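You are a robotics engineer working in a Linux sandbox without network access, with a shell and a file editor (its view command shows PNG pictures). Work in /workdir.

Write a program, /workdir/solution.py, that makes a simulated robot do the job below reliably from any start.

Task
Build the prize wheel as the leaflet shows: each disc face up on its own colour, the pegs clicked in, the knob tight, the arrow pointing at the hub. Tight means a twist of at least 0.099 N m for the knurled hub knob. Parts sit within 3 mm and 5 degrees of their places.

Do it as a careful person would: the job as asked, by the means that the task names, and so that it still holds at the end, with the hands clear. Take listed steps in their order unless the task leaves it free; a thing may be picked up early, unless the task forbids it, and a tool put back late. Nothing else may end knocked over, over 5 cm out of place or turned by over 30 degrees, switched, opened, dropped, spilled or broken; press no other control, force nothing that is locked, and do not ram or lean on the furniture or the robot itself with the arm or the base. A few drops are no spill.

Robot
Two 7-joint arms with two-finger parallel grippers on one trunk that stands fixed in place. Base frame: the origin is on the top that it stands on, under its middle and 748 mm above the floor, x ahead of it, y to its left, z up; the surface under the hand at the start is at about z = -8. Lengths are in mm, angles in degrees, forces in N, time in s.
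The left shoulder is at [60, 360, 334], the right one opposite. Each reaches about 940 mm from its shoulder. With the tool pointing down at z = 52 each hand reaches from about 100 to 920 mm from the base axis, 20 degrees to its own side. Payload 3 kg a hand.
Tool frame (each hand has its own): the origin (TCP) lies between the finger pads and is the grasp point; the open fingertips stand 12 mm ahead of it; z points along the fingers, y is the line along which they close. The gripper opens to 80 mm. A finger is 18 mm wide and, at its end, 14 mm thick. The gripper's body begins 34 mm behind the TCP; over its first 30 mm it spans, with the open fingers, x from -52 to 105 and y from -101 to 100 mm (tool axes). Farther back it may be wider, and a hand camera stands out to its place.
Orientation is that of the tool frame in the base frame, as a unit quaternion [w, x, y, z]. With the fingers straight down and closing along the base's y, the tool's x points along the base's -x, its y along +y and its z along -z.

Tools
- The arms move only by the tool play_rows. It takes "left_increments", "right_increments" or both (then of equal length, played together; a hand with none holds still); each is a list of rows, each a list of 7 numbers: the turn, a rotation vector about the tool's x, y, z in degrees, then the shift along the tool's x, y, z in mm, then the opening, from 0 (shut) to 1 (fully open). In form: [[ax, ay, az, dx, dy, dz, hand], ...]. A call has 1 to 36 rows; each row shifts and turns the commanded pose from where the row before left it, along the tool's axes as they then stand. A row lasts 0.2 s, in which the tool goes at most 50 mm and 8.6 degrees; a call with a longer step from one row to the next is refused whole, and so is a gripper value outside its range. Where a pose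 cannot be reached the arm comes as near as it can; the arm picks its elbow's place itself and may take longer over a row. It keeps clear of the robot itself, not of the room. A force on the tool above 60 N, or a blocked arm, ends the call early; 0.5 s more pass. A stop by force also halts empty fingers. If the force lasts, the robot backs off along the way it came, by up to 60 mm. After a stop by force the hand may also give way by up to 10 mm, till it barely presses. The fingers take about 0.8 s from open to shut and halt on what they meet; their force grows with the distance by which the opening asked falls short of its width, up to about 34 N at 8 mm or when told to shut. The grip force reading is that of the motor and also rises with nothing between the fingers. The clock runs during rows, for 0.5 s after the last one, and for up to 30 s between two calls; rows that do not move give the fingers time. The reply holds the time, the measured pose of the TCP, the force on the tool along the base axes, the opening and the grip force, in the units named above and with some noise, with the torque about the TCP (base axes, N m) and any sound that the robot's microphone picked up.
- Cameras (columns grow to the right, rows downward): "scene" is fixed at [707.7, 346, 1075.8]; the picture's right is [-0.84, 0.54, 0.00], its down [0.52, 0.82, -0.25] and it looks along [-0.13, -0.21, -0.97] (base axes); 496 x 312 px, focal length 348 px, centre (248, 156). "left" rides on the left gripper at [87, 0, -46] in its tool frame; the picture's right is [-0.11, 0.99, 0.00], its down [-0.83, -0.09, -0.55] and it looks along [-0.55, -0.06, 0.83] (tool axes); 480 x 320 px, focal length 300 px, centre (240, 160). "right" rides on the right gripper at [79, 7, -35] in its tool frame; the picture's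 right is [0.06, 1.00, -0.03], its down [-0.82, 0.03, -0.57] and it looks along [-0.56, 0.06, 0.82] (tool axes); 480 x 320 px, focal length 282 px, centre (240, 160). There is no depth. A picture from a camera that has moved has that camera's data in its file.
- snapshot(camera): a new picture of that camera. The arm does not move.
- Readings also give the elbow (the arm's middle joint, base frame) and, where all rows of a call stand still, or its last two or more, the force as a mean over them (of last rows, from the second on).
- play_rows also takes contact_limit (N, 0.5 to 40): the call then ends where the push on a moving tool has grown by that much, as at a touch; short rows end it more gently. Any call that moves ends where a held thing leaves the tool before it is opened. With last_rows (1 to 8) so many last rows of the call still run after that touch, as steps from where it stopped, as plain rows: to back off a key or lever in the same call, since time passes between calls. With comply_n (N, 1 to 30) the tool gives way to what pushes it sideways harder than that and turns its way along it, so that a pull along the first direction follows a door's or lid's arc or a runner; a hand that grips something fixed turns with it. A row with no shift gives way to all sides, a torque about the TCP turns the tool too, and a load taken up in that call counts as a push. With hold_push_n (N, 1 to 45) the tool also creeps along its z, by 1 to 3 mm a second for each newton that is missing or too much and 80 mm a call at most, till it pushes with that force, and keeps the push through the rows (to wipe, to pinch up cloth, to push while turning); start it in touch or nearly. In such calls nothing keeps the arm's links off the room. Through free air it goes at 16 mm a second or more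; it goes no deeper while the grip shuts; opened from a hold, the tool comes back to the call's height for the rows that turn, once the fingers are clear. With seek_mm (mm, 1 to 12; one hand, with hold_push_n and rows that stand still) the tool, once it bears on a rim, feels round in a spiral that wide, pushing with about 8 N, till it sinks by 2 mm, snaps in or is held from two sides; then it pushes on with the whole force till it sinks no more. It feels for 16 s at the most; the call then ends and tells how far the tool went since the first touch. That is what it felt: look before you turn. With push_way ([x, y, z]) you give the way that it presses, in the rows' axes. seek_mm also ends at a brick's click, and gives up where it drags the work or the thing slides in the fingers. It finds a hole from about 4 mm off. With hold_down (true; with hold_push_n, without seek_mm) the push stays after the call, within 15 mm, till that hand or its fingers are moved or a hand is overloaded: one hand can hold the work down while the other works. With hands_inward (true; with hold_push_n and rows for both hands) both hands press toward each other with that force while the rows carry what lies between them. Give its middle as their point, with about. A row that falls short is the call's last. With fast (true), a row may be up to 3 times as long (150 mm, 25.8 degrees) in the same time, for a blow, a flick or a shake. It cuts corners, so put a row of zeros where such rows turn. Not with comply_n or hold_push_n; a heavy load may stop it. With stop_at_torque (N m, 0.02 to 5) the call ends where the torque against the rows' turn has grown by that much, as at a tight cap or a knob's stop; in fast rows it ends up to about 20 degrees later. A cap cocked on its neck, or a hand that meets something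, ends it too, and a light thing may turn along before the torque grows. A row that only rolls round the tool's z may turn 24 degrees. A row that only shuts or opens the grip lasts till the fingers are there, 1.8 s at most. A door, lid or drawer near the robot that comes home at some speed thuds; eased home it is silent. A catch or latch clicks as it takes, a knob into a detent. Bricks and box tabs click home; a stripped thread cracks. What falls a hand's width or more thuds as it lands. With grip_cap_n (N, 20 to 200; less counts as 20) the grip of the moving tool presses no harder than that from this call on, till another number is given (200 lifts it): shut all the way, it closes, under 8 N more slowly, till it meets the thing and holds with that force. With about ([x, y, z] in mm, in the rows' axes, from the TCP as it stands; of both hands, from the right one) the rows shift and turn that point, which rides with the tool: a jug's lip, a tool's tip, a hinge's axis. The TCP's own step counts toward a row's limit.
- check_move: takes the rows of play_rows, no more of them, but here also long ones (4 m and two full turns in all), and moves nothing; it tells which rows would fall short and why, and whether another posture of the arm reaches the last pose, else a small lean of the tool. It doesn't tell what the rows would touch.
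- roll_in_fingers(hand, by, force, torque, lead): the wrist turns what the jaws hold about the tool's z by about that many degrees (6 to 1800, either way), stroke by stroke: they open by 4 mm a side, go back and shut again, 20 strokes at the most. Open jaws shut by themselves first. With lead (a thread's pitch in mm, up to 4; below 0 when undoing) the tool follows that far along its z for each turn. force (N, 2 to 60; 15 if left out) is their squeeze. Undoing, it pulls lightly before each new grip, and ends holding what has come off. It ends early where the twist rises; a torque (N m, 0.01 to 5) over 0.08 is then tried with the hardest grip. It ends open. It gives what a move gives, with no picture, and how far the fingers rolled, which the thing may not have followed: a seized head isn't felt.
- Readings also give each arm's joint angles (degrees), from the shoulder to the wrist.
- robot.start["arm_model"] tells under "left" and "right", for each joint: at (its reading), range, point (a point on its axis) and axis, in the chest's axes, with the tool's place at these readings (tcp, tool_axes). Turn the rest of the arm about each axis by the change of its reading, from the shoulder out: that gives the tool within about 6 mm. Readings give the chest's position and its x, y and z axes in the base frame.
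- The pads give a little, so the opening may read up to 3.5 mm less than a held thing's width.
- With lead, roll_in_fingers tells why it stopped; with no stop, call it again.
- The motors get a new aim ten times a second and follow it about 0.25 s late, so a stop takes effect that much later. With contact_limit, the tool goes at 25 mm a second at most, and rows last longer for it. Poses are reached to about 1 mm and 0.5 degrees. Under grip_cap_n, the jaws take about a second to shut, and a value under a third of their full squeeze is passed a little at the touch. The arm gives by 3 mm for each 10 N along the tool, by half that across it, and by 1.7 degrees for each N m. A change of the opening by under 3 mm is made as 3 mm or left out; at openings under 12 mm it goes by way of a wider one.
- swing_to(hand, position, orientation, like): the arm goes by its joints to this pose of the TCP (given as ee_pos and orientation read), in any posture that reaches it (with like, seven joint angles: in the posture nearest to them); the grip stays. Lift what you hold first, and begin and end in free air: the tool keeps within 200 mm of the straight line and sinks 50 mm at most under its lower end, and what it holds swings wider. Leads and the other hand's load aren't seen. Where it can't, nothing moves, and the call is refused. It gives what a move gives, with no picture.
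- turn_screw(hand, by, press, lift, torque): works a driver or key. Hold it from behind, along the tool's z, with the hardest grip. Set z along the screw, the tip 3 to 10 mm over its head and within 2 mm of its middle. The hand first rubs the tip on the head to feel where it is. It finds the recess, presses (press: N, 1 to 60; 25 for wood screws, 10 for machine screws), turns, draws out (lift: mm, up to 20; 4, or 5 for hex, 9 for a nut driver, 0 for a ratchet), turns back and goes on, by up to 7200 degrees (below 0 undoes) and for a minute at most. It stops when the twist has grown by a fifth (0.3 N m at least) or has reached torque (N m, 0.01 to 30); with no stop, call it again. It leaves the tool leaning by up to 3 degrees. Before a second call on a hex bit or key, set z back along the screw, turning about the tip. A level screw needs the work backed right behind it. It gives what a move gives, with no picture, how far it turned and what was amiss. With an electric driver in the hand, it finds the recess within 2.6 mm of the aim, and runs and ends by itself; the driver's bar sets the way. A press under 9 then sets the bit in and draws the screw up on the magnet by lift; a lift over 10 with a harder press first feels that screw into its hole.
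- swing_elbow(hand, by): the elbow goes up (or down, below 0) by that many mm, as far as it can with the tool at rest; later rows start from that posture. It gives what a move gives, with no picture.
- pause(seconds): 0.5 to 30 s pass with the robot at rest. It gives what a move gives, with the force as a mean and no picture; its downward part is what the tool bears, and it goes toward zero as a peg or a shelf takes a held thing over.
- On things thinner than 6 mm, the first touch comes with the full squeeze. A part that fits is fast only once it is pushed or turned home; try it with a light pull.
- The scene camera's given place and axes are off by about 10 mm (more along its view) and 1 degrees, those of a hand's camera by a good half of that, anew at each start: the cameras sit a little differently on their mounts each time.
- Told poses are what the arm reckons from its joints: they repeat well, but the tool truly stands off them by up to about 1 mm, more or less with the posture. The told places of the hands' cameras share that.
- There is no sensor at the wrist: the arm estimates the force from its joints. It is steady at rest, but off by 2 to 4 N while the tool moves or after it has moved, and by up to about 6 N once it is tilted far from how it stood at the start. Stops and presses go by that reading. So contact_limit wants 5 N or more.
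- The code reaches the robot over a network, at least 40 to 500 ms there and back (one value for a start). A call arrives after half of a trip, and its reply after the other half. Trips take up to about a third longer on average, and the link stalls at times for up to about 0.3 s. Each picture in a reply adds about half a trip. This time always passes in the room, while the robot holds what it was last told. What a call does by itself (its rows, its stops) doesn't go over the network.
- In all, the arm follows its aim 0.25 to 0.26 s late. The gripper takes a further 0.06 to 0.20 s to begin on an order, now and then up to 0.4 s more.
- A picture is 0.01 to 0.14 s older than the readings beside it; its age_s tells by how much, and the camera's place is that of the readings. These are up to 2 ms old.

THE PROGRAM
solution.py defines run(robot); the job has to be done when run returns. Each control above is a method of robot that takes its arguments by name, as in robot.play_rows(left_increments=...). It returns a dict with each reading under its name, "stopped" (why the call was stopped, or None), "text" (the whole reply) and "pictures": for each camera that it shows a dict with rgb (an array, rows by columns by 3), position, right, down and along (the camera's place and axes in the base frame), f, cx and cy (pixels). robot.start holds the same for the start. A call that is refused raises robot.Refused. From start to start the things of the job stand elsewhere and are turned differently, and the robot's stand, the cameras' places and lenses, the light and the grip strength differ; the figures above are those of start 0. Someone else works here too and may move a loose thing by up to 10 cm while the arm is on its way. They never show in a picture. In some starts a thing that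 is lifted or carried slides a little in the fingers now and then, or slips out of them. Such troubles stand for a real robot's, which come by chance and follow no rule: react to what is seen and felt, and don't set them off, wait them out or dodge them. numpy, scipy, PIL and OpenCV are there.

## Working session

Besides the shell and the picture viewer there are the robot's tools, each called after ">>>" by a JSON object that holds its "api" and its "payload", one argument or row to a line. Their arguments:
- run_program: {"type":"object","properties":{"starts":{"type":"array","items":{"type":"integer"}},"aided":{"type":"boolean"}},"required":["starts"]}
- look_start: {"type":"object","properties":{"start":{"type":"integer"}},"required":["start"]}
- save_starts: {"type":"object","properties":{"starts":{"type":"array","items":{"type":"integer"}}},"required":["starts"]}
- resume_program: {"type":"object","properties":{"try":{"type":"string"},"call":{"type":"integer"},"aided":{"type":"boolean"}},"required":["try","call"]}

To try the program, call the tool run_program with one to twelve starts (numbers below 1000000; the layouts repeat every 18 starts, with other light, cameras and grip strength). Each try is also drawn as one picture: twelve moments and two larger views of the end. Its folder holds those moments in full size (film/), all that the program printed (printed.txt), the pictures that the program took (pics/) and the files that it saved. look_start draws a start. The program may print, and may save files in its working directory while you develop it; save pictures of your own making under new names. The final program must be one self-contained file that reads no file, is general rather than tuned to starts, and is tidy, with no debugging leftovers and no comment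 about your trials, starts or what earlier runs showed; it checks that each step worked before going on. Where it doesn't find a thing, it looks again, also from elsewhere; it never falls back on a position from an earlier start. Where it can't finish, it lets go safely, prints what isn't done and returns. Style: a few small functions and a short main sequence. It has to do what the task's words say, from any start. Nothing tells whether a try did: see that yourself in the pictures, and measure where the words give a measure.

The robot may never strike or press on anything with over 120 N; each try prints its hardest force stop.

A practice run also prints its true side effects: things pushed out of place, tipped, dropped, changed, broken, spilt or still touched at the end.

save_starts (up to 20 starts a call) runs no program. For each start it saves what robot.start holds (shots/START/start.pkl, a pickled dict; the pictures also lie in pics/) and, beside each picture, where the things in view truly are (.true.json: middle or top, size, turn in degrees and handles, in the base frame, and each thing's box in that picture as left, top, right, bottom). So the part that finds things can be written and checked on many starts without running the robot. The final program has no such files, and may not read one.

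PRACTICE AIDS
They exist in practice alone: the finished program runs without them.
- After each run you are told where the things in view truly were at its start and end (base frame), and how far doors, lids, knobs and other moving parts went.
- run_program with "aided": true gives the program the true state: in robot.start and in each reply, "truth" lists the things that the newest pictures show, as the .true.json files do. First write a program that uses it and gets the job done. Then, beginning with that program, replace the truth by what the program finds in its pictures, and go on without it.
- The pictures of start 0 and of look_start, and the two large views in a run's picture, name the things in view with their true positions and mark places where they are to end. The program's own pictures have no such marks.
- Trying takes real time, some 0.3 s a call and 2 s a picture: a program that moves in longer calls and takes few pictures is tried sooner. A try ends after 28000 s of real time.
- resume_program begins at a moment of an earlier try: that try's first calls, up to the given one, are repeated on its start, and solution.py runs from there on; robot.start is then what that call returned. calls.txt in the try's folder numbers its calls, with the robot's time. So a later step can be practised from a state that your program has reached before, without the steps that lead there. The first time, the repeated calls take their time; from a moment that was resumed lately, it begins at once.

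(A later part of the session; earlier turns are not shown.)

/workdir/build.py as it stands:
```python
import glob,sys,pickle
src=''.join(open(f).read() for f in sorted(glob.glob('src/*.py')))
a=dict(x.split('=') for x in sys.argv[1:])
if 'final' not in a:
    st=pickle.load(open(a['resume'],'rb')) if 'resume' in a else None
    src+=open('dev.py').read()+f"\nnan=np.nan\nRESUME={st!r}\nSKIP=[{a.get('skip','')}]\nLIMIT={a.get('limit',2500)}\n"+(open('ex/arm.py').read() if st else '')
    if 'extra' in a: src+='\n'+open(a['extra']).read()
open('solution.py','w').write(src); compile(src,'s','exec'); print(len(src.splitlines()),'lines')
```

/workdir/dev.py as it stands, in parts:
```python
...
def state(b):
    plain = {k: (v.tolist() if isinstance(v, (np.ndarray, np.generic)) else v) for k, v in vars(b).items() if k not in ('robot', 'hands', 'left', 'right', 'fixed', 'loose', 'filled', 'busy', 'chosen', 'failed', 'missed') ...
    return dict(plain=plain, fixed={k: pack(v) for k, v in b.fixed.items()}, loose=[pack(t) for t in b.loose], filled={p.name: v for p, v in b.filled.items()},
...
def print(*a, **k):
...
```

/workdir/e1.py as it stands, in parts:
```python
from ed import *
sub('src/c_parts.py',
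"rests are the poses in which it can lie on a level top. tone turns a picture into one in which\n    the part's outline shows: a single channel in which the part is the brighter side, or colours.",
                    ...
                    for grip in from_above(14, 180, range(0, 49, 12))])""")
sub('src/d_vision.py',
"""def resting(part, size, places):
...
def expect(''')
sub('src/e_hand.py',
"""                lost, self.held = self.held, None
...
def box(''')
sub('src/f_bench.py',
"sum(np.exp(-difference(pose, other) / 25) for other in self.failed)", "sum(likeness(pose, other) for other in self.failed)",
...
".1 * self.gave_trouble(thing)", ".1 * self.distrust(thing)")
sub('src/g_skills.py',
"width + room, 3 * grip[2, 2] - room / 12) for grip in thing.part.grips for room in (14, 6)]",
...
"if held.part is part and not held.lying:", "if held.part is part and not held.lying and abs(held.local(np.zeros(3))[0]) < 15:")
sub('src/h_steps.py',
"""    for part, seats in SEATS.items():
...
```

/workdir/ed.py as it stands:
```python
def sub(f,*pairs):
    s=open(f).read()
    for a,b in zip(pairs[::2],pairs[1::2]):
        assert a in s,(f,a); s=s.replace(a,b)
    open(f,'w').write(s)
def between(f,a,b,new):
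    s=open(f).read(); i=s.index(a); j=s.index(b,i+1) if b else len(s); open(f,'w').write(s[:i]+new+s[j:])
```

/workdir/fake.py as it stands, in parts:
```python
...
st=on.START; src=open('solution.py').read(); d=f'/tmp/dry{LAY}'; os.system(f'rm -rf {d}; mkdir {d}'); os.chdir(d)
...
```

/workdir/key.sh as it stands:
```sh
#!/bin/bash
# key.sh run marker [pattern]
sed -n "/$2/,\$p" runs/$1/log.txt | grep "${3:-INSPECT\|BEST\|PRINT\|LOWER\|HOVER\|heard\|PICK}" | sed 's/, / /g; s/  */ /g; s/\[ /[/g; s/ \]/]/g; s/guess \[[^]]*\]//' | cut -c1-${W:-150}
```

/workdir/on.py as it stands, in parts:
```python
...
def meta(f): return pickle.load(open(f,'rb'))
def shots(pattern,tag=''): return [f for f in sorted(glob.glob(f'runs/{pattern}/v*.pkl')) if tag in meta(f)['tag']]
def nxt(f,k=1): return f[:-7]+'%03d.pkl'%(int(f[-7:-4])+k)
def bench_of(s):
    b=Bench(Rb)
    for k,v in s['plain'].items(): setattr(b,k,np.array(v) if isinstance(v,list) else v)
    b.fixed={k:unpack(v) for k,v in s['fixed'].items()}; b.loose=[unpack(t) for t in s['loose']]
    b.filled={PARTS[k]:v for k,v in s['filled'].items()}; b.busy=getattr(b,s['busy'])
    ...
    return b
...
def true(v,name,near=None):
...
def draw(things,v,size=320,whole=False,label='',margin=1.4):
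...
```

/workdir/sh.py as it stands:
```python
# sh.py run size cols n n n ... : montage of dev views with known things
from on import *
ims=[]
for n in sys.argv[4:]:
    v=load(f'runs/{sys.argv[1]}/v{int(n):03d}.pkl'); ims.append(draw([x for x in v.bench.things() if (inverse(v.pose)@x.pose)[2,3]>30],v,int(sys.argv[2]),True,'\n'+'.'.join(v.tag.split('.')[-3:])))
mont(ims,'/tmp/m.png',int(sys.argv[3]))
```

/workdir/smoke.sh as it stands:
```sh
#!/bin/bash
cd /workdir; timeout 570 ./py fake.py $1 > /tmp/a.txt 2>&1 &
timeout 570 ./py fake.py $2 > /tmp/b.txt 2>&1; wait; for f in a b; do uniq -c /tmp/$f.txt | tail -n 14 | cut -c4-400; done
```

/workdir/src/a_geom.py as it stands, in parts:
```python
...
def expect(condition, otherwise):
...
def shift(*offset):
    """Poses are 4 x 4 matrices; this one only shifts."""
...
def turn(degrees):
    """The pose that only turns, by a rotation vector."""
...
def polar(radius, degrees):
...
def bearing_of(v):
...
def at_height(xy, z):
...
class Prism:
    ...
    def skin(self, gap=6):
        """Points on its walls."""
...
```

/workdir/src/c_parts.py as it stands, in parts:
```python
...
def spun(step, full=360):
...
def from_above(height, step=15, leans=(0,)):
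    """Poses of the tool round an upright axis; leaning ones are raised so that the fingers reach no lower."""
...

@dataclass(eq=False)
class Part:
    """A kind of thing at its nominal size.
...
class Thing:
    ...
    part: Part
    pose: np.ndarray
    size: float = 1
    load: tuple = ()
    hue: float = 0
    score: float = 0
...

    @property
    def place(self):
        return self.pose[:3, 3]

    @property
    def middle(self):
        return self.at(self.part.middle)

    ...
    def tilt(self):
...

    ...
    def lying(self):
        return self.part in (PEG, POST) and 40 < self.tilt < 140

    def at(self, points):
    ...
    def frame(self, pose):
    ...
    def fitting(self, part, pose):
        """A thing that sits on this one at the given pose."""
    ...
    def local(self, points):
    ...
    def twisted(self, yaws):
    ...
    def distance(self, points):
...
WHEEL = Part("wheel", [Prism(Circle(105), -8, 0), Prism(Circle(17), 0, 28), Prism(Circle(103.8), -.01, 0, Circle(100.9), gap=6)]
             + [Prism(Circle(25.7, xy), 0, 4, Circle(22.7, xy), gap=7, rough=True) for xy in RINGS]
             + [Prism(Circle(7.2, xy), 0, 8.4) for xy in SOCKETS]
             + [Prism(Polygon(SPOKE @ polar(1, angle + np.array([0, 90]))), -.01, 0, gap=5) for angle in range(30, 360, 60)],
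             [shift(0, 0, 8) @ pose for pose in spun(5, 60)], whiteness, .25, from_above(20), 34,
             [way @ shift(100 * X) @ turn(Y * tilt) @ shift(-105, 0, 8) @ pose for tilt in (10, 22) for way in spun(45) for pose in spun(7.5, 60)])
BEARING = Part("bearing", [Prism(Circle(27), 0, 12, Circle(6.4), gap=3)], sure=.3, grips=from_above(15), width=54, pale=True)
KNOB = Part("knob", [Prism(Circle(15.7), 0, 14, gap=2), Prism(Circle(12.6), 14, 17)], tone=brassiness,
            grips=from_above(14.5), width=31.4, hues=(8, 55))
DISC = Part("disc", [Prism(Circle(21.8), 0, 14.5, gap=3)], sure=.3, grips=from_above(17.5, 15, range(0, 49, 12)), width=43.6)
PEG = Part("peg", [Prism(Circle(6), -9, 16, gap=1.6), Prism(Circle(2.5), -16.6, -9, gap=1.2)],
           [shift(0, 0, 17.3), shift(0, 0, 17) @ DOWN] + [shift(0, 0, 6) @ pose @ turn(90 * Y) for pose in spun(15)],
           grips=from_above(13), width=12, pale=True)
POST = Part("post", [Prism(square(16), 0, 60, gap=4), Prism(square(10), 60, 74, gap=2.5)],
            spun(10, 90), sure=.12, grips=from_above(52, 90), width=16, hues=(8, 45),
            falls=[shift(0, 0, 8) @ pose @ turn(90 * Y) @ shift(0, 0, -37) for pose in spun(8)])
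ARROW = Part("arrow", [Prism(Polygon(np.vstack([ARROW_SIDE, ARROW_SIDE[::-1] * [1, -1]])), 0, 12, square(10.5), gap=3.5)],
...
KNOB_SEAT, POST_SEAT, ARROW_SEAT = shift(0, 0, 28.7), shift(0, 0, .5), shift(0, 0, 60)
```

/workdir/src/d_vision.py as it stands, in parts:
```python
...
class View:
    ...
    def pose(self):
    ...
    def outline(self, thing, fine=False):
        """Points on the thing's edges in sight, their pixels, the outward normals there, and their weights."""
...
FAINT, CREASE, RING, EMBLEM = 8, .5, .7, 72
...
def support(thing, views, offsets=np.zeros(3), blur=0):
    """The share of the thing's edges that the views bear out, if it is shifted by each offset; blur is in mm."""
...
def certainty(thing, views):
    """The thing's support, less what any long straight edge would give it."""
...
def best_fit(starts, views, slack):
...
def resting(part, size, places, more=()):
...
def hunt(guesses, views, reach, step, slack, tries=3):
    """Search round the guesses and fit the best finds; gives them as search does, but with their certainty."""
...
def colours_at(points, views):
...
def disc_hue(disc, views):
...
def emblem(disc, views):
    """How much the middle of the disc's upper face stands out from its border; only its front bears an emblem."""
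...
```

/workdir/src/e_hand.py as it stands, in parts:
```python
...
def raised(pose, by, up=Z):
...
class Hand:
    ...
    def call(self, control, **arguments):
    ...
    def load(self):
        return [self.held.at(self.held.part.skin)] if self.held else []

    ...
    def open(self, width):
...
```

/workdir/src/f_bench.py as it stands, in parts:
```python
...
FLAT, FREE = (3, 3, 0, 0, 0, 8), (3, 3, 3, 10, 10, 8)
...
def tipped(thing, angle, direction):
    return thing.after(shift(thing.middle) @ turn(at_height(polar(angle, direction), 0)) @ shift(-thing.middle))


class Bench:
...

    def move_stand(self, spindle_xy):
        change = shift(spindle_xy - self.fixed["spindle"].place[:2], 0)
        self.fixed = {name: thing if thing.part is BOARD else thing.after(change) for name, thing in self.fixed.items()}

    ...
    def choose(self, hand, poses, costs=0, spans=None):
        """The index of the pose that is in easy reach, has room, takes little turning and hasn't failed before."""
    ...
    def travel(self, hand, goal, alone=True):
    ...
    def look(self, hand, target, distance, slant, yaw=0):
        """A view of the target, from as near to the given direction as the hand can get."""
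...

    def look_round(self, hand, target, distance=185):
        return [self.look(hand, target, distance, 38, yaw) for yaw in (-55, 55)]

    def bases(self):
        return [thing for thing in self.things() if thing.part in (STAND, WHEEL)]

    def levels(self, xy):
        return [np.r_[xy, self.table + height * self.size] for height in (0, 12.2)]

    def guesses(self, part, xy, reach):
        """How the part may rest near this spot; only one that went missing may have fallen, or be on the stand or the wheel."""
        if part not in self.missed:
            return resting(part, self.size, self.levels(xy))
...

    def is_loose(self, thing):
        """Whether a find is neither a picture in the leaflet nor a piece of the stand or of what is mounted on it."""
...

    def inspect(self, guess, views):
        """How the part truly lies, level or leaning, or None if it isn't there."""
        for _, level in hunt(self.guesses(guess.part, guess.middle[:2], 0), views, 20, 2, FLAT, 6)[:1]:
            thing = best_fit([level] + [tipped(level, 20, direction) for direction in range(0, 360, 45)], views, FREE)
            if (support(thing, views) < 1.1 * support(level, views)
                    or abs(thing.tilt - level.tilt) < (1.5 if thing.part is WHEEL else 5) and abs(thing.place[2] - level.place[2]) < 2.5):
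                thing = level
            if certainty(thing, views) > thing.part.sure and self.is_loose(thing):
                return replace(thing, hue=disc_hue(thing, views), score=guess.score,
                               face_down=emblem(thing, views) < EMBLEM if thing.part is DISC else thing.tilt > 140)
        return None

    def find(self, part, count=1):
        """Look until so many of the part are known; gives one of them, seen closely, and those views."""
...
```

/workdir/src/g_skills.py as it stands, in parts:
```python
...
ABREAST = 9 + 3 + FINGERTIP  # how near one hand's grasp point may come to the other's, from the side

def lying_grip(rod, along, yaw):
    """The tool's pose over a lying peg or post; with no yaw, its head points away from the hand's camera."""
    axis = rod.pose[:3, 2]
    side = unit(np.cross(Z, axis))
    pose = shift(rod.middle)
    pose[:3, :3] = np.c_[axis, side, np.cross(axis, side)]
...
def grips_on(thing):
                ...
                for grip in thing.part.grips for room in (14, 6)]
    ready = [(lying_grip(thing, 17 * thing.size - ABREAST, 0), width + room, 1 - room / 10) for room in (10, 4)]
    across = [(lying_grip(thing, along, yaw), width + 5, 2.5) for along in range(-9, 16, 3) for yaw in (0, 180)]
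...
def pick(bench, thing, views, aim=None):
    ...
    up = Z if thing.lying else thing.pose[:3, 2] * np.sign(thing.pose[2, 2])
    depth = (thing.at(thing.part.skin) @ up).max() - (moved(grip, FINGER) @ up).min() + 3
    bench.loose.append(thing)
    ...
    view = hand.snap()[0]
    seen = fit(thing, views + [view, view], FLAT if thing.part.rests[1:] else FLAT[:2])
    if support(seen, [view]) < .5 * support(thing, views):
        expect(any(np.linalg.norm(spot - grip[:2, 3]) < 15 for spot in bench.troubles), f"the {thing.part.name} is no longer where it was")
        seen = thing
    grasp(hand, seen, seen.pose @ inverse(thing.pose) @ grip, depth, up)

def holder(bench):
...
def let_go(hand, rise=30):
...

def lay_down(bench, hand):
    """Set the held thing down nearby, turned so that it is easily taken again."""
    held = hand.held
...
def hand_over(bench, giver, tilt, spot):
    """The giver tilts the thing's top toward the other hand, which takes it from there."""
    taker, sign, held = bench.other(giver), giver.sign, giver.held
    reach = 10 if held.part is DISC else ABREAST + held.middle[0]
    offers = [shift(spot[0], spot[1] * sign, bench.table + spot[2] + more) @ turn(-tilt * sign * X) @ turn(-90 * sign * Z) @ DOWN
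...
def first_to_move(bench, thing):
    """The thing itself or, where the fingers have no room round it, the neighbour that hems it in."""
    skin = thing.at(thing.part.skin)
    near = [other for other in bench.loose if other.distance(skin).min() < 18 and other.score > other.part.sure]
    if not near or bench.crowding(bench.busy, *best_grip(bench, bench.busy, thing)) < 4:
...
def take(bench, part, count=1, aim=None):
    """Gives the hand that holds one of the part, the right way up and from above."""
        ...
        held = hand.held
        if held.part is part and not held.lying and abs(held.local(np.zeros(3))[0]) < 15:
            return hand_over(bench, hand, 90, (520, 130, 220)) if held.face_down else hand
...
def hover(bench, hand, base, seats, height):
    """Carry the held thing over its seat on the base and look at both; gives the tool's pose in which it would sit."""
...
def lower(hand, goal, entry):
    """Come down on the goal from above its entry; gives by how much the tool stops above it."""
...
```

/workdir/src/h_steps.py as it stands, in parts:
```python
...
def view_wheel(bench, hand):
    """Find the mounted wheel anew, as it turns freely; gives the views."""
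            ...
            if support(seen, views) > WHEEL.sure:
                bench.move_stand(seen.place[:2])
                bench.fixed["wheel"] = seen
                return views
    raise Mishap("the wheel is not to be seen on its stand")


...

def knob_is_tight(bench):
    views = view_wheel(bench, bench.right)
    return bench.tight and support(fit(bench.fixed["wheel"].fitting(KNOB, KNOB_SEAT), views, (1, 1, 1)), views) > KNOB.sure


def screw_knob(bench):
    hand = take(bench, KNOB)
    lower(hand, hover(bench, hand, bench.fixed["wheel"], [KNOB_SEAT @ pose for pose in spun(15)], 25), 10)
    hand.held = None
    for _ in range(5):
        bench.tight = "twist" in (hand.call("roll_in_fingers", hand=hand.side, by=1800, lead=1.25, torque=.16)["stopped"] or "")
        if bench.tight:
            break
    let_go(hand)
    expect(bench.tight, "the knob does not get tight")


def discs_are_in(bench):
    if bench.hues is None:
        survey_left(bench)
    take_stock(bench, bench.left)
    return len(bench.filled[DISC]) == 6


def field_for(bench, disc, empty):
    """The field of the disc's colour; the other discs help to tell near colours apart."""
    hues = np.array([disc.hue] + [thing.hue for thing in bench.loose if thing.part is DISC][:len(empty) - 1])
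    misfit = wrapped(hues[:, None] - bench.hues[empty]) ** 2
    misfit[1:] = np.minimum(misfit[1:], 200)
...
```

View /tmp/m.png

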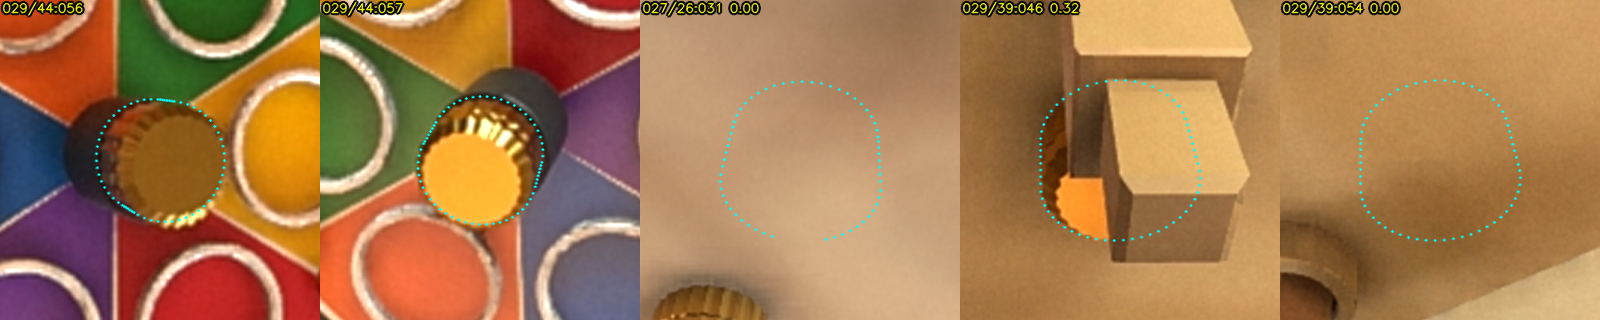

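```bash
cd /workdir && cat > e2.py <<'E'
from ed import *
sub('src/c_parts.py',
'@dataclass(eq=False)\nclass Part:', '''def on_side(radius, middle, step):
    """Poses of a part that lies with its axis level."""
    return [shift(0, 0, radius) @ pose @ turn(90 * Y) @ shift(0, 0, -middle) for pose in spun(step)]


@dataclass(eq=False)
class Part:''',
"[shift(0, 0, 6) @ pose @ turn(90 * Y) for pose in spun(15)]", "on_side(6, 0, 15)",
"hues=(8, 45),\n            falls=[shift(0, 0, 8) @ pose @ turn(90 * Y) @ shift(0, 0, -37) for pose in spun(8)])", "falls=on_side(8, 37, 8), hues=(8, 45))",
"gap=3)], sure=.3, grips=from_above(15), width=54, pale=True)", "gap=3)], sure=.3,\n               grips=from_above(15), width=54, falls=on_side(27, 6, 24), pale=True)",
"width=31.4, hues", "width=31.4, falls=on_side(15.7, 7, 24), hues",
"gap=3)], sure=.3, grips=from_above(17.5, 15, range(0, 49, 12)), width=43.6)", "gap=3)], sure=.3,\n            grips=from_above(17.5, 15, range(0, 49, 12)), width=43.6, falls=on_side(21.8, 7, 24))",
"return self.part in (PEG, POST) and 40 < self.tilt < 140", "return abs(self.tilt - 90) < (50 if self.part in RODS else 30)",
"\nSEATS = ", "\nRODS = PEG, POST\nSEATS = ")
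open('src/d_vision.py','a').write('''

def is_face_down(thing, views):
    """A disc then shows no emblem, and the knob its hole; of one that stands on edge there is no telling."""
    if thing.part is KNOB:
        top = thing.at(at_height(polar(np.linspace(0, 8, 98), np.arange(0, 3600, 37)), 15.5))
        shades = [np.percentile(colours_at(top, [view]).sum(1), (10, 80)) for view in views if len(colours_at(top, [view]))]
        return thing.lying or all(dark < .75 * light for dark, light in shades)
    return thing.lying or emblem(thing, views) < EMBLEM if thing.part is DISC else thing.tilt > 140
''')
between('src/f_bench.py', "    def look_round(", "    def bases(", '''    def look_round(self, hand, target, distance=185):
        """Two slanted views, from a side on which no fixture hides the target."""
        def hidden(yaws):
            return sum(np.sum(thing.distance(target + at_height(polar(-26, yaws), 7)) < 2) for thing in self.fixed.values())

        sides = [np.array([-55, 55]) + yaw for yaw in sorted(range(-120, 121, 30), key=abs)]
        return [self.look(hand, target, distance, 38, yaw) for yaw in min(sides, key=hidden)]

''')
between('src/f_bench.py', "    def inspect(", "    def find(", '''    def inspect(self, guess, views):
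        """How the part truly lies, level or leaning, or None if it isn't there."""
        for _, level in hunt(self.guesses(guess.part, guess.middle[:2], 0), views, 20, 2, FLAT, 6)[:1]:
            thing = best_fit([level] + [tipped(level, 20, direction) for direction in range(0, 360, 45)], views, FREE)
            sunk = any(base.distance(thing.skin).min() < -3 for base in self.bases())
            alike = abs(thing.tilt - level.tilt) < (1.5 if thing.part is WHEEL else 5) and abs(thing.place[2] - level.place[2]) < 2.5
            if sunk and thing.part is not WHEEL or alike or support(thing, views) < 1.1 * support(level, views):
                thing = level
            if certainty(thing, views) > thing.part.sure and self.is_loose(thing):
                return replace(thing, hue=disc_hue(thing, views), score=guess.score, face_down=is_face_down(thing, views))
        return None

''')
sub('src/c_parts.py', "    @property\n    def tilt(", "    @property\n    def skin(self):\n        return self.at(self.part.skin)\n\n    @property\n    def tilt(")
sub('src/e_hand.py', "self.held.at(self.held.part.skin)", "self.held.skin")
sub('src/f_bench.py',
"""    def move_stand(self, spindle_xy):
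        change = shift(spindle_xy - self.fixed["spindle"].place[:2], 0)
""", """    def move_stand(self, spindle_xy, yaw=0):
        change = shift(spindle_xy, 0) @ turn(Z * yaw) @ shift(-self.fixed["spindle"].place[:2], 0)
""")
sub('src/g_skills.py',
'def lying_grip(rod, along, yaw):\n    """The tool\'s pose over a lying peg or post; with no yaw, its head points away from the hand\'s camera."""\n    axis = rod.pose',
'def lying_grip(thing, along, yaw):\n    """The tool\'s pose over a lying thing; with no yaw, its head points away from the hand\'s camera."""\n    axis = thing.pose',
"shift(rod.middle)", "shift(thing.middle)",
"    ready = [", """    if thing.part not in RODS:
        return [(lying_grip(thing, side * 10, yaw) @ shift(5.5 * Z) @ turn(side * 45 * np.cos(np.radians(yaw)) * Y), width + room, -room / 12)
                for side in (-1, 1) for yaw in (0, 180) for room in (14, 6)]
    ready = [""",
"(thing.at(thing.part.skin) @ up)", "(thing.skin @ up)",
"    skin = thing.at(thing.part.skin)\n", "", "other.distance(skin)", "other.distance(thing.skin)",
"""    if support(seen, [view]) < .5 * support(thing, views):
        expect(any(np.linalg.norm(spot - grip[:2, 3]) < 15 for spot in bench.troubles), f"the {thing.part.name} is no longer where it was")
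        seen = thing
""", """    share = .5 / (1 + 2 * len(bench.troubles))  # on a second go it may be partly hidden from here
    expect(support(seen, [view]) > share * support(thing, views), f"the {thing.part.name} is no longer where it was")
""",
"FLAT if thing.part.rests[1:] else", "FLAT if thing.part.rests[1:] or thing.lying else",
"reach = 10 if held.part is DISC else ABREAST + held.middle[0]", "reach = ABREAST + held.middle[0] if held.part in RODS else held.part.grips[0][2, 3] - held.part.middle[2]")
between('src/g_skills.py', "        if held.part is part and not held.lying", "        lay_down(bench, hand)\n    raise", '''        if held.part is part and part in RODS and held.lying:
            if held.pose[0, 2] < -.99 and held.middle[0] < -4:
                return hand_over(bench, hand, 45, (500, 300, 115))
        elif held.part is part and abs(held.local(np.zeros(3))[0]) < 15:
            if held.tilt > 170 and held.face_down:
                return hand_over(bench, hand, 90, (520, 130, 220))
            if not held.face_down and (held.tilt > 170 or part is not BEARING):
                return hand
''')
between('src/h_steps.py', "def knob_is_tight(", "def discs_are_in(", '''def knob_is_tight(bench):
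    views = view_wheel(bench, bench.right)
    wheel = bench.fixed["wheel"]
    knobs = [wheel.fitting(KNOB, raised(KNOB_SEAT, height)) for height in (0, 4, 8)]
    wheel.load = knobs[:1] if support(best_fit(knobs, views, (1, 1, 1)), views) > KNOB.sure else []
    return bench.tight and wheel.load


def screw_knob(bench):
    """A knob that already sits on the spindle is turned on from there."""
    hand, wheel = bench.right, bench.fixed["wheel"]
    if wheel.load and not holder(bench):
        grips, hand.opening = [wheel.frame(raised(KNOB_SEAT @ grip, 6)) for grip in KNOB.grips], 45
        grip = grips[bench.choose(hand, grips)]
        bench.travel(hand, raised(grip, 30))
        lower(hand, raised(grip, 6), 6)
    else:
        hand = take(bench, KNOB)
        lower(hand, hover(bench, hand, wheel, [KNOB_SEAT @ pose for pose in spun(15)], 25), 10)
    hand.held, stop = None, None
    for _ in range(5):
        stop = stop or hand.call("roll_in_fingers", hand=hand.side, by=1800, lead=1.25, torque=.16)["stopped"]
    bench.tight = "twist" in (stop or "")
    let_go(hand)
    expect(bench.tight, "the knob does not get tight")


''')
sub('src/h_steps.py', "                bench.move_stand(seen.place[:2])\n", """                bench.move_stand(seen.place[:2])
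                yaws = range(-40, 41, 2)
                scores = [support(stand, views, blur=2) for stand in bench.fixed["stand"].twisted(yaws)]
                bench.move_stand(seen.place[:2], yaws[np.argmax(scores)])
""")
E
./py e2.py; cat > t32.py <<'E'
from on import *
ims=[]
def insp(run,n,part,near=None,show=True):
    V=[load(f'runs/{run}/v{k:03d}.pkl') for k in (n,n+1)]; b=V[1].bench; b.missed={part}
    c=V[1].pose[:3,3]+185*V[1].pose[:3,2]
    g=min([t for t in b.loose if t.part is part],key=lambda t:np.linalg.norm(t.middle[:2]-c[:2])); b.loose.remove(g); t=b.inspect(g,V)
    if t:
        top = t.at(at_height(polar(np.linspace(0, 8, 98), np.arange(0, 3600, 37)), 15.5)); sh=[np.percentile(colours_at(top,[v]).sum(1),(10,80)) for v in V]
        print(V[0].name,t.middle,f'tilt {t.tilt:.0f} c {certainty(t,V):.2f}',t.face_down,[round(float(a/b),2) for a,b in sh])
    if show: ims.extend(draw([t or g],v,size=240,margin=2.2,label='ok' if t else 'None') for v in V)
    return t
for f in shots('02[4-9]*','screw_knob.take.find.look_round')[::2]:
    insp(f.split('/')[1],int(f[-7:-4]),KNOB,show=False)
insp('029_start36',52,KNOB); insp('029_start39',68,KNOB); insp('029_start41',124,DISC)
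cv2.imwrite('/tmp/m.png',np.hstack(ims))
out=[]
for f in shots('02[4-9]*','view_wheel')[::22]:
    if 'view_wheel' not in meta(nxt(f))['tag']: continue
    V=[load(f),load(nxt(f))]; b=load(nxt(f,2)).bench if meta(nxt(f,2))['side']!='scene' else V[0].bench; st=b.fixed['stand']; yaws=range(-40,41,2); sc=[support(s,V,blur=2) for s in st.twisted(yaws)]
    T=true(V[0],'stand')
    if T: out.append((round(float((bearing_of(st.pose[:2,0])+yaws[np.argmax(sc)]-T[0]['turn']+45)%90-45)),yaws[np.argmax(sc)],round(float(max(sc)),2)))
print(out)
E
./py t32.py
```

```text
024/10:024 [ 600.23 -261.     12.26] tilt 0 c 0.51 False [0.96, 0.94]
024/12:024 [ 565.33 -280.64   16.06] tilt 0 c 0.47 False [0.96, 0.94]
024/13:024 [ 633.42 -210.95   11.53] tilt 0 c 0.43 False [0.93, 0.93]
024/17:024 [ 643.51 -180.48   20.45] tilt 0 c 0.39 False [0.95, 0.94]
024/2:024 [ 707.51 -309.93   13.96] tilt 0 c 0.46 False [0.96, 0.98]
024/7:024 [ 641.91 -328.05   19.43] tilt 0 c 0.41 False [0.91, 0.92]
024/9:024 [ 563.12 -269.39   12.87] tilt 0 c 0.45 False [0.96, 0.94]
024/9:036 [ 562.88 -269.17   12.87] tilt 0 c 0.46 False [0.96, 0.94]
027/21:029 [ 592.64 -233.74   17.13] tilt 0 c 0.40 False [0.93, 0.96]
027/22:029 [ 641.9  -294.93   15.71] tilt 0 c 0.39 False [0.9, 0.96]
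027/23:029 [ 592.12 -212.1    10.23] tilt 0 c 0.52 False [0.91, 0.94]
027/26:029 [ 628.58 -270.21   16.71] tilt 0 c 0.46 False [0.9, 0.97]
027/26:037 [ 597.42 -200.26   16.71] tilt 0 c 0.46 False [0.94, 0.96]
027/29:041 [ 677.65 -275.75   13.88] tilt 0 c 0.47 False [0.93, 0.98]
027/33:029 [ 640.73 -195.52   18.93] tilt 0 c 0.39 False [0.94, 0.94]
027/34:029 [682.3  -15.15   3.13] tilt 0 c 0.43 False [0.91, 0.96]
029/36:044 [ 643.71 -296.07   13.39] tilt 0 c 0.38 False [0.91, 0.94]
029/36:052 [563.43 -95.41  20.72] tilt 90 c 0.23 True [0.45, 0.87]
029/36:062 [563.41 -95.94  20.72] tilt 90 c 0.24 True [0.61, 0.8]
029/36:072 [562.08 -97.82  26.88] tilt 96 c 0.31 True [0.23, 0.16]
029/36:082 [559.62 -98.79  28.96] tilt 96 c 0.31 True [0.41, 0.18]
029/39:044 [ 593.65 -233.85   15.88] tilt 0 c 0.44 False [0.94, 0.96]
029/39:052 [ 593.49 -233.76   15.88] tilt 0 c 0.44 False [0.93, 0.96]
029/39:060 [ 614.93 -151.07   15.88] tilt 0 c 0.45 False [0.93, 0.97]
029/39:068 [546.09   5.54  22.65] tilt 90 c 0.29 True [0.94, 0.45]
029/39:094 [546.94   6.14  22.65] tilt 90 c 0.29 True [0.94, 0.47]
029/41:044 [ 591.88 -212.46    9.75] tilt 0 c 0.51 False [0.93, 0.94]
029/41:052 [481.81  13.96  34.99] tilt 0 c 0.48 False [0.93, 0.93]
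029/44:044 [ 628.91 -270.43   18.21] tilt 0 c 0.49 False [0.92, 0.95]
029/44:052 [ 614.28 -219.59   18.21] tilt 0 c 0.48 False [0.92, 0.96]
029/44:074 [565.06  12.24  54.62] tilt 90 c 0.25 True [0.91, 0.9]
029/36:052 [563.43 -95.41  20.72] tilt 90 c 0.23 True [0.45, 0.87]
029/39:068 [546.09   5.54  22.65] tilt 90 c 0.29 True [0.94, 0.45]
029/41:124 [559.34 197.17  10.77] tilt 90 c 0.45 True [0.93, 0.63]Traceback (most recent call last):
  File "/workdir/t32.py", line 21, in <module>
    if T: out.append((round(float((bearing_of(st.pose[:2,0])+yaws[np.argmax(sc)]-T[0]['turn']+45)%90-45)),yaws[np.argmax(sc)],round(float(max(sc)),2)))
                                                                                 ~~~~^^^^^^^^
KeyError: 'turn'
```

View /tmp/m.png

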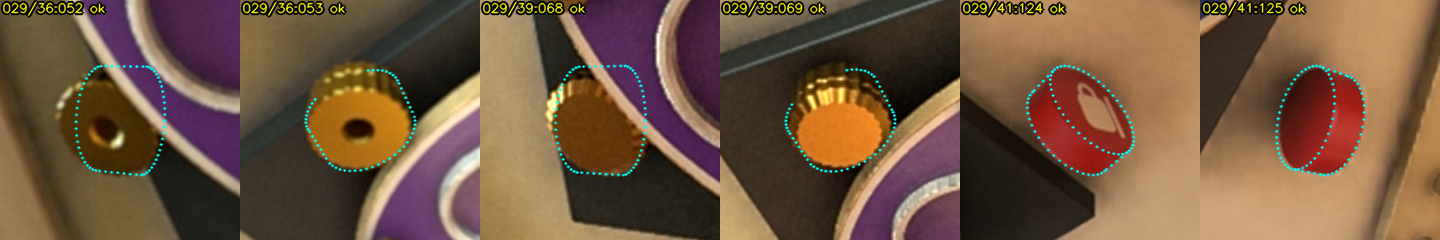

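```bash
cd /workdir && cat > e3.py <<'E'
from ed import *
between('src/f_bench.py', "        if part not in self.missed:", "    def is_loose(", '''        levels = self.levels(xy)
        if part not in self.missed:
            return resting(part, self.size, levels)
        for base in self.bases():
            outside = base.part.prisms[0].outline.distance(base.local(levels[0])[:2])
            if outside < reach + 1:
                levels = levels * bool(outside > -reach - 3) + [np.r_[xy, base.place[2]]]
        return resting(part, self.size, levels, part.falls)

''')
sub('t32.py',"T[0]['turn']","[v for k,v in T[0].items() if 'turn' in k or 'yaw' in k][0]","shots('02[4-9]*','screw_knob","shots('029_start3*','screw_knob")
E
./py e3.py; ./py t32.py
```

```text
029/36:044 [ 643.71 -296.07   13.39] tilt 0 c 0.38 False [0.91, 0.94]
029/36:052 [559.98 -99.59  27.16] tilt 73 c 0.32 True [0.95, 0.66]
029/36:054 [441.14  17.42  48.31] tilt 90 c 0.26 True [0.81, 0.92]
029/36:062 [560.45 -99.48  26.62] tilt 90 c 0.24 True [0.92, 0.57]
029/36:064 [546.25  56.2   48.31] tilt 90 c 0.23 True [0.81, 0.97]
029/36:072 [560.4  -99.44  26.62] tilt 90 c 0.25 True [0.9, 0.63]
029/36:074 [547.87  74.94  48.31] tilt 90 c 0.25 True [0.9, 0.89]
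029/36:082 [559.62 -98.79  28.96] tilt 96 c 0.31 True [0.41, 0.18]
029/36:091 [547.11  74.53  48.31] tilt 90 c 0.26 True [0.9, 0.91]
029/36:093 [442.29  36.37  48.31] tilt 90 c 0.27 True [0.92, 0.8]
029/36:100 [546.99  74.31  48.31] tilt 90 c 0.26 True [0.91, 0.88]
029/36:102 [418.19   5.27  48.31] tilt 90 c 0.20 True [0.87, 0.74]
029/36:107 [547.08  74.    48.31] tilt 90 c 0.26 True [0.9, 0.85]
029/39:044 [ 593.65 -233.85   15.88] tilt 0 c 0.44 False [0.94, 0.96]
029/39:052 [ 593.49 -233.76   15.88] tilt 0 c 0.44 False [0.93, 0.96]
029/39:060 [ 614.93 -151.07   15.88] tilt 0 c 0.45 False [0.93, 0.97]
029/39:068 [546.68   6.5   22.05] tilt 15 c 0.36 False [0.94, 0.95]
029/39:076 [524.1  154.48  48.17] tilt 90 c 0.26 True [0.83, 0.96]
029/39:094 [546.87   7.06  21.34] tilt 0 c 0.25 False [0.92, 0.96]
029/36:052 [559.98 -99.59  27.16] tilt 73 c 0.32 True [0.95, 0.66]
029/39:068 [546.68   6.5   22.05] tilt 15 c 0.36 False [0.94, 0.95]
029/41:124 [559.34 197.17  10.77] tilt 90 c 0.45 True [0.93, 0.63]
[(0, 0, 0.53), (0, 0, 0.52), (0, 0, 0.53), (0, 0, 0.5), (0, 0, 0.52), (0, 0, 0.53), (1, 0, 0.42), (1, 0, 0.42), (0, 0, 0.5), (0, 0, 0.49), (0, -10, 0.5), (0, 0, 0.47), (0, 0, 0.44), (0, 0, 0.52), (1, -2, 0.48), (1, 0, 0.49), (1, 0, 0.5), (0, 0, 0.49), (0, 0, 0.48), (-1, 6, 0.42), (0, 0, 0.4), (0, 0, 0.4), (0, 0, 0.44), (0, 0, 0.44), (0, 0, 0.47), (0, -2, 0.46), (0, -2, 0.5), (0, -2, 0.46), (0, 0, 0.55), (0, 0, 0.54), (0, 0, 0.4)]
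```

```bash
cd /workdir && cat > e4.py <<'E'
from ed import *
sub('src/c_parts.py',"tone=brassiness,\n","tone=brassiness, sure=.28,\n")
sub('src/h_steps.py',"views) > KNOB.sure else []","views) > .7 * KNOB.sure else []")
E
./py e4.py; grep "===== knob" runs/029_start36/log.txt | head -2; python3 build.py resume=runs/029_start36/s0143.pkl skip=3,4,5,6,7; ./smoke.sh "9 flip=1" "10 slip=bearing,wheel,post,disc,knob" 2>&1 | cut -c1-200 | tail -12; python3 build.py resume=runs/029_start36/s0143.pkl skip=3,4,5,6,7
```

```text
 123  272.7 ===== knob_is_tight
 143  310.5 ===== knob_is_tight
1630 lines
   1   File "/workdir/solution.py", line 1627, in <module>
   1     RESUME={'plain': {'size': 1.0180063065947995, 'table': -7.682217670112017, 'scene_error': [11.36543166124028, 0.7815580909726911], 'tight': False, 'doubt': [579.5, -144.3], 'hues': None, 'tro
   1                                                                                                                                                                                                    
   1 NameError: name 'array' is not defined. Did you forget to import 'array'?
   1 Traceback (most recent call last):
   1   File "/workdir/fake.py", line 6, in <module>
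   1     exec(compile(src,'/workdir/solution.py','exec'))
   1     ~~~~^^^^^^^^^^^^^^^^^^^^^^^^^^^^^^^^^^^^^^^^^^^^
   1   File "/workdir/solution.py", line 1627, in <module>
   1     RESUME={'plain': {'size': 1.0180063065947995, 'table': -7.682217670112017, 'scene_error': [11.36543166124028, 0.7815580909726911], 'tight': False, 'doubt': [579.5, -144.3], 'hues': None, 'tro
   1                                                                                                                                                                                                    
   1 NameError: name 'array' is not defined. Did you forget to import 'array'?
1630 lines
```

```bash
cd /workdir && cat > e5.py <<'E'
from ed import *
sub('build.py',"    src+=open('dev.py')","    if st: st['plain'].pop('troubles',0)\n    src+=open('dev.py')")
sub('dev.py',"'failed', 'missed')","'failed', 'missed', 'troubles')")
sub('on.py',"    b.fixed={","    b.troubles=[]; b.fixed={")
E
./py e5.py; python3 build.py; ./smoke.sh "9 flip=1" "10 slip=bearing,wheel,post,disc,knob" 2>&1 | cut -c1-200 | tail -12; python3 build.py resume=runs/029_start36/s0143.pkl skip=3,4,5,6,7
```

```text
1629 lines
   1 end 723.2000000000245 calls 549 pics 145
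   1 cpu 107 [('wh', 0, 0, 20), ('be', 0, 0, 1), ('kn', 0, 0, 47), ('po', -57, 117, 0), ('di', 40, -45, 20), ('di', 20, 57, 20), ('di', -39, 45, 20), ('di', 59, 11, 20), ('di', -59, -11, 20), ('di', -
   1 Mishap: the bearing slipped out of the fingers
   1 Mishap: the wheel slipped out of the fingers
   1 Mishap: the knob slipped out of the fingers
   1 Mishap: the disc slipped out of the fingers
   1 Mishap: the post slipped out of the fingers
   1 end 892.0000000000512 calls 691 pics 192
   1 cpu 293 [('wh', 0, 0, 20), ('be', 0, 0, 1), ('kn', 0, 0, 47), ('po', -93, 93, 0), ('di', -15, 58, 20), ('di', -43, -43, 20), ('di', 16, -58, 20), ('di', -58, 16, 20), ('di', 59, -16, 20), ('di', 
1630 lines
```

>>> {"api": "resume_program", "payload": {
  "try": "029_start36",
  "call": 143,
  "aided": true
}}

```text
start 36: the program ran to its end; ended at 984 s after 284 calls; force stops 0; side effects: pw knob was dropped, not set down; picture: runs/030_start36/film.png
truly, at the start (base frame, mm): prize wheel stand middle [511.0, 15.0, 30.0], turned 95.0 degrees; nylon bearing middle [642.0, -191.0, 11.0], turned 160.0 degrees; six-colour prize wheel middle [468.0, -267.0, 23.0], turned -127.0 degrees; red prize disc middle [514.0, 431.0, 12.0], turned 16.0 degrees; yellow prize disc middle [407.0, 376.0, 12.0], turned 110.0 degrees; green prize disc middle [480.0, 348.0, 12.0], turned 98.0 degrees; orange prize disc middle [368.0, 284.0, 12.0], turned 136.0 degrees; blue prize disc middle [426.0, 438.0, 12.0], turned 64.0 degrees; purple prize disc middle [430.0, 264.0, 12.0], turned -127.0 degrees; pointer post middle [631.0, -354.0, 42.0], turned -149.0 degrees; arrow pointer middle [589.0, 513.0, -2.0], turned 98.0 degrees; rim peg middle [574.0, 165.0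, -2.0], turned 131.0 degrees; rim peg middle [571.0, 255.0, 22.0], turned 24.0 degrees; rim peg middle [592.0, 339.0, 22.0], turned 128.0 degrees; rim peg middle [695.0, 117.0, -2.0], turned 23.0 degrees; rim peg middle [657.0, 218.0, 10.0], turned 156.0 degrees
truly, at the end (base frame, mm): prize wheel stand middle [511.0, 15.0, 30.0], turned 95.0 degrees; six-colour prize wheel middle [511.0, 15.0, 42.0], turned -10.0 degrees; red prize disc middle [514.0, 431.0, 12.0], turned 16.0 degrees; yellow prize disc middle [407.0, 376.0, 12.0], turned 110.0 degrees; green prize disc middle [480.0, 348.0, 12.0], turned 98.0 degrees; orange prize disc middle [368.0, 284.0, 12.0], turned 136.0 degrees; blue prize disc middle [426.0, 438.0, 12.0], turned 64.0 degrees; purple prize disc middle [430.0, 264.0, 12.0], turned -127.0 degrees; pointer post middle [631.0, -355.0, 42.0], turned -149.0 degrees; arrow pointer middle [589.0, 513.0, -2.0], turned 98.0 degrees; rim peg middle [574.0, 165.0, -2.0], turned 131.0 degrees; rim peg middle [571.0, 255.0, 22.0], turned 24.0 degrees; rim peg middle [592.0, 339.0, 22.0], turned 128.0 degrees; rim peg middle [695.0, 117.0, -2.0], turned 23.0 degrees; rim peg middle [657.0, 218.0, 10.0], turned 156.0 degrees; rim peg middle [656.0, 270.0, 10.0], turned 85.0 degrees
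Mishap: no knob is to be seen
Mishap: the knob is no longer where it was
Mishap: the knob is no longer where it was
Mishap: no knob is to be seen
Mishap: the knob is no longer where it was
Mishap: no knob is to be seen
Not done: knob, disc, peg, disc, post, arrow
end 983.4 calls 427 pics 138
```

```bash
cd /workdir && W=135 ./key.sh 030_start36 "knob_is" "INSPECT\|BEST\|PRINT\|take.pick\|hue.*knob" | head -24; ./py sh.py 030_start36 320 3 3 4 5 6 7 8
```

```text
 0.45 hue 11 knob [455.5 27.5 48.3] tilt 90
 0.35 hue 34 knob [563.7 -93.7 10.6] tilt 0
 158 338.5 INSPECT  0.45 -> None 
 162 345.9 INSPECT  0.35 -> None 
 0.37 hue 34 knob [562.3 -95.9 10.6] tilt 0
 172 367.5 INSPECT  0.37 -> None 
 176 376.1 INSPECT  0.23 -> None 
 0.32 hue 33 knob [565.5 -96.1 10.6] tilt 0
 0.31 hue 28 knob [548.9 69.6 48.3] tilt 90
 0.31 hue 26 knob [405. 101.2 48.3] tilt 90
 186 400.3 INSPECT  0.32 -> None 
 190 407.3 INSPECT  0.31 -> None 
 194 414.3 INSPECT  0.31 -> None 
 198 421.3 INSPECT  0.26 -> None 
 198 421.3 PRINT Mishap: no knob is to be seen
 0.35 hue 29 knob [536.6 53.7 48.3] tilt 90
 0.33 hue 23 knob [577.1 -105.2 8.3] tilt 90
 213 461.4 INSPECT  0.35 -> None 
 217 469.3 INSPECT  0.33 -> None 
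 221 477.8 INSPECT  0.26 -> None 
 0.52 hue 34 knob [573.2 -91.6 20.7] tilt 90
 0.42 hue 30 knob [555.1 59.5 48.3] tilt 90
 0.35 hue 34 knob [553.2 -101.2 32.3] tilt 0
 0.31 hue 26 knob [405.5 101.5 48.3] tilt 90
```

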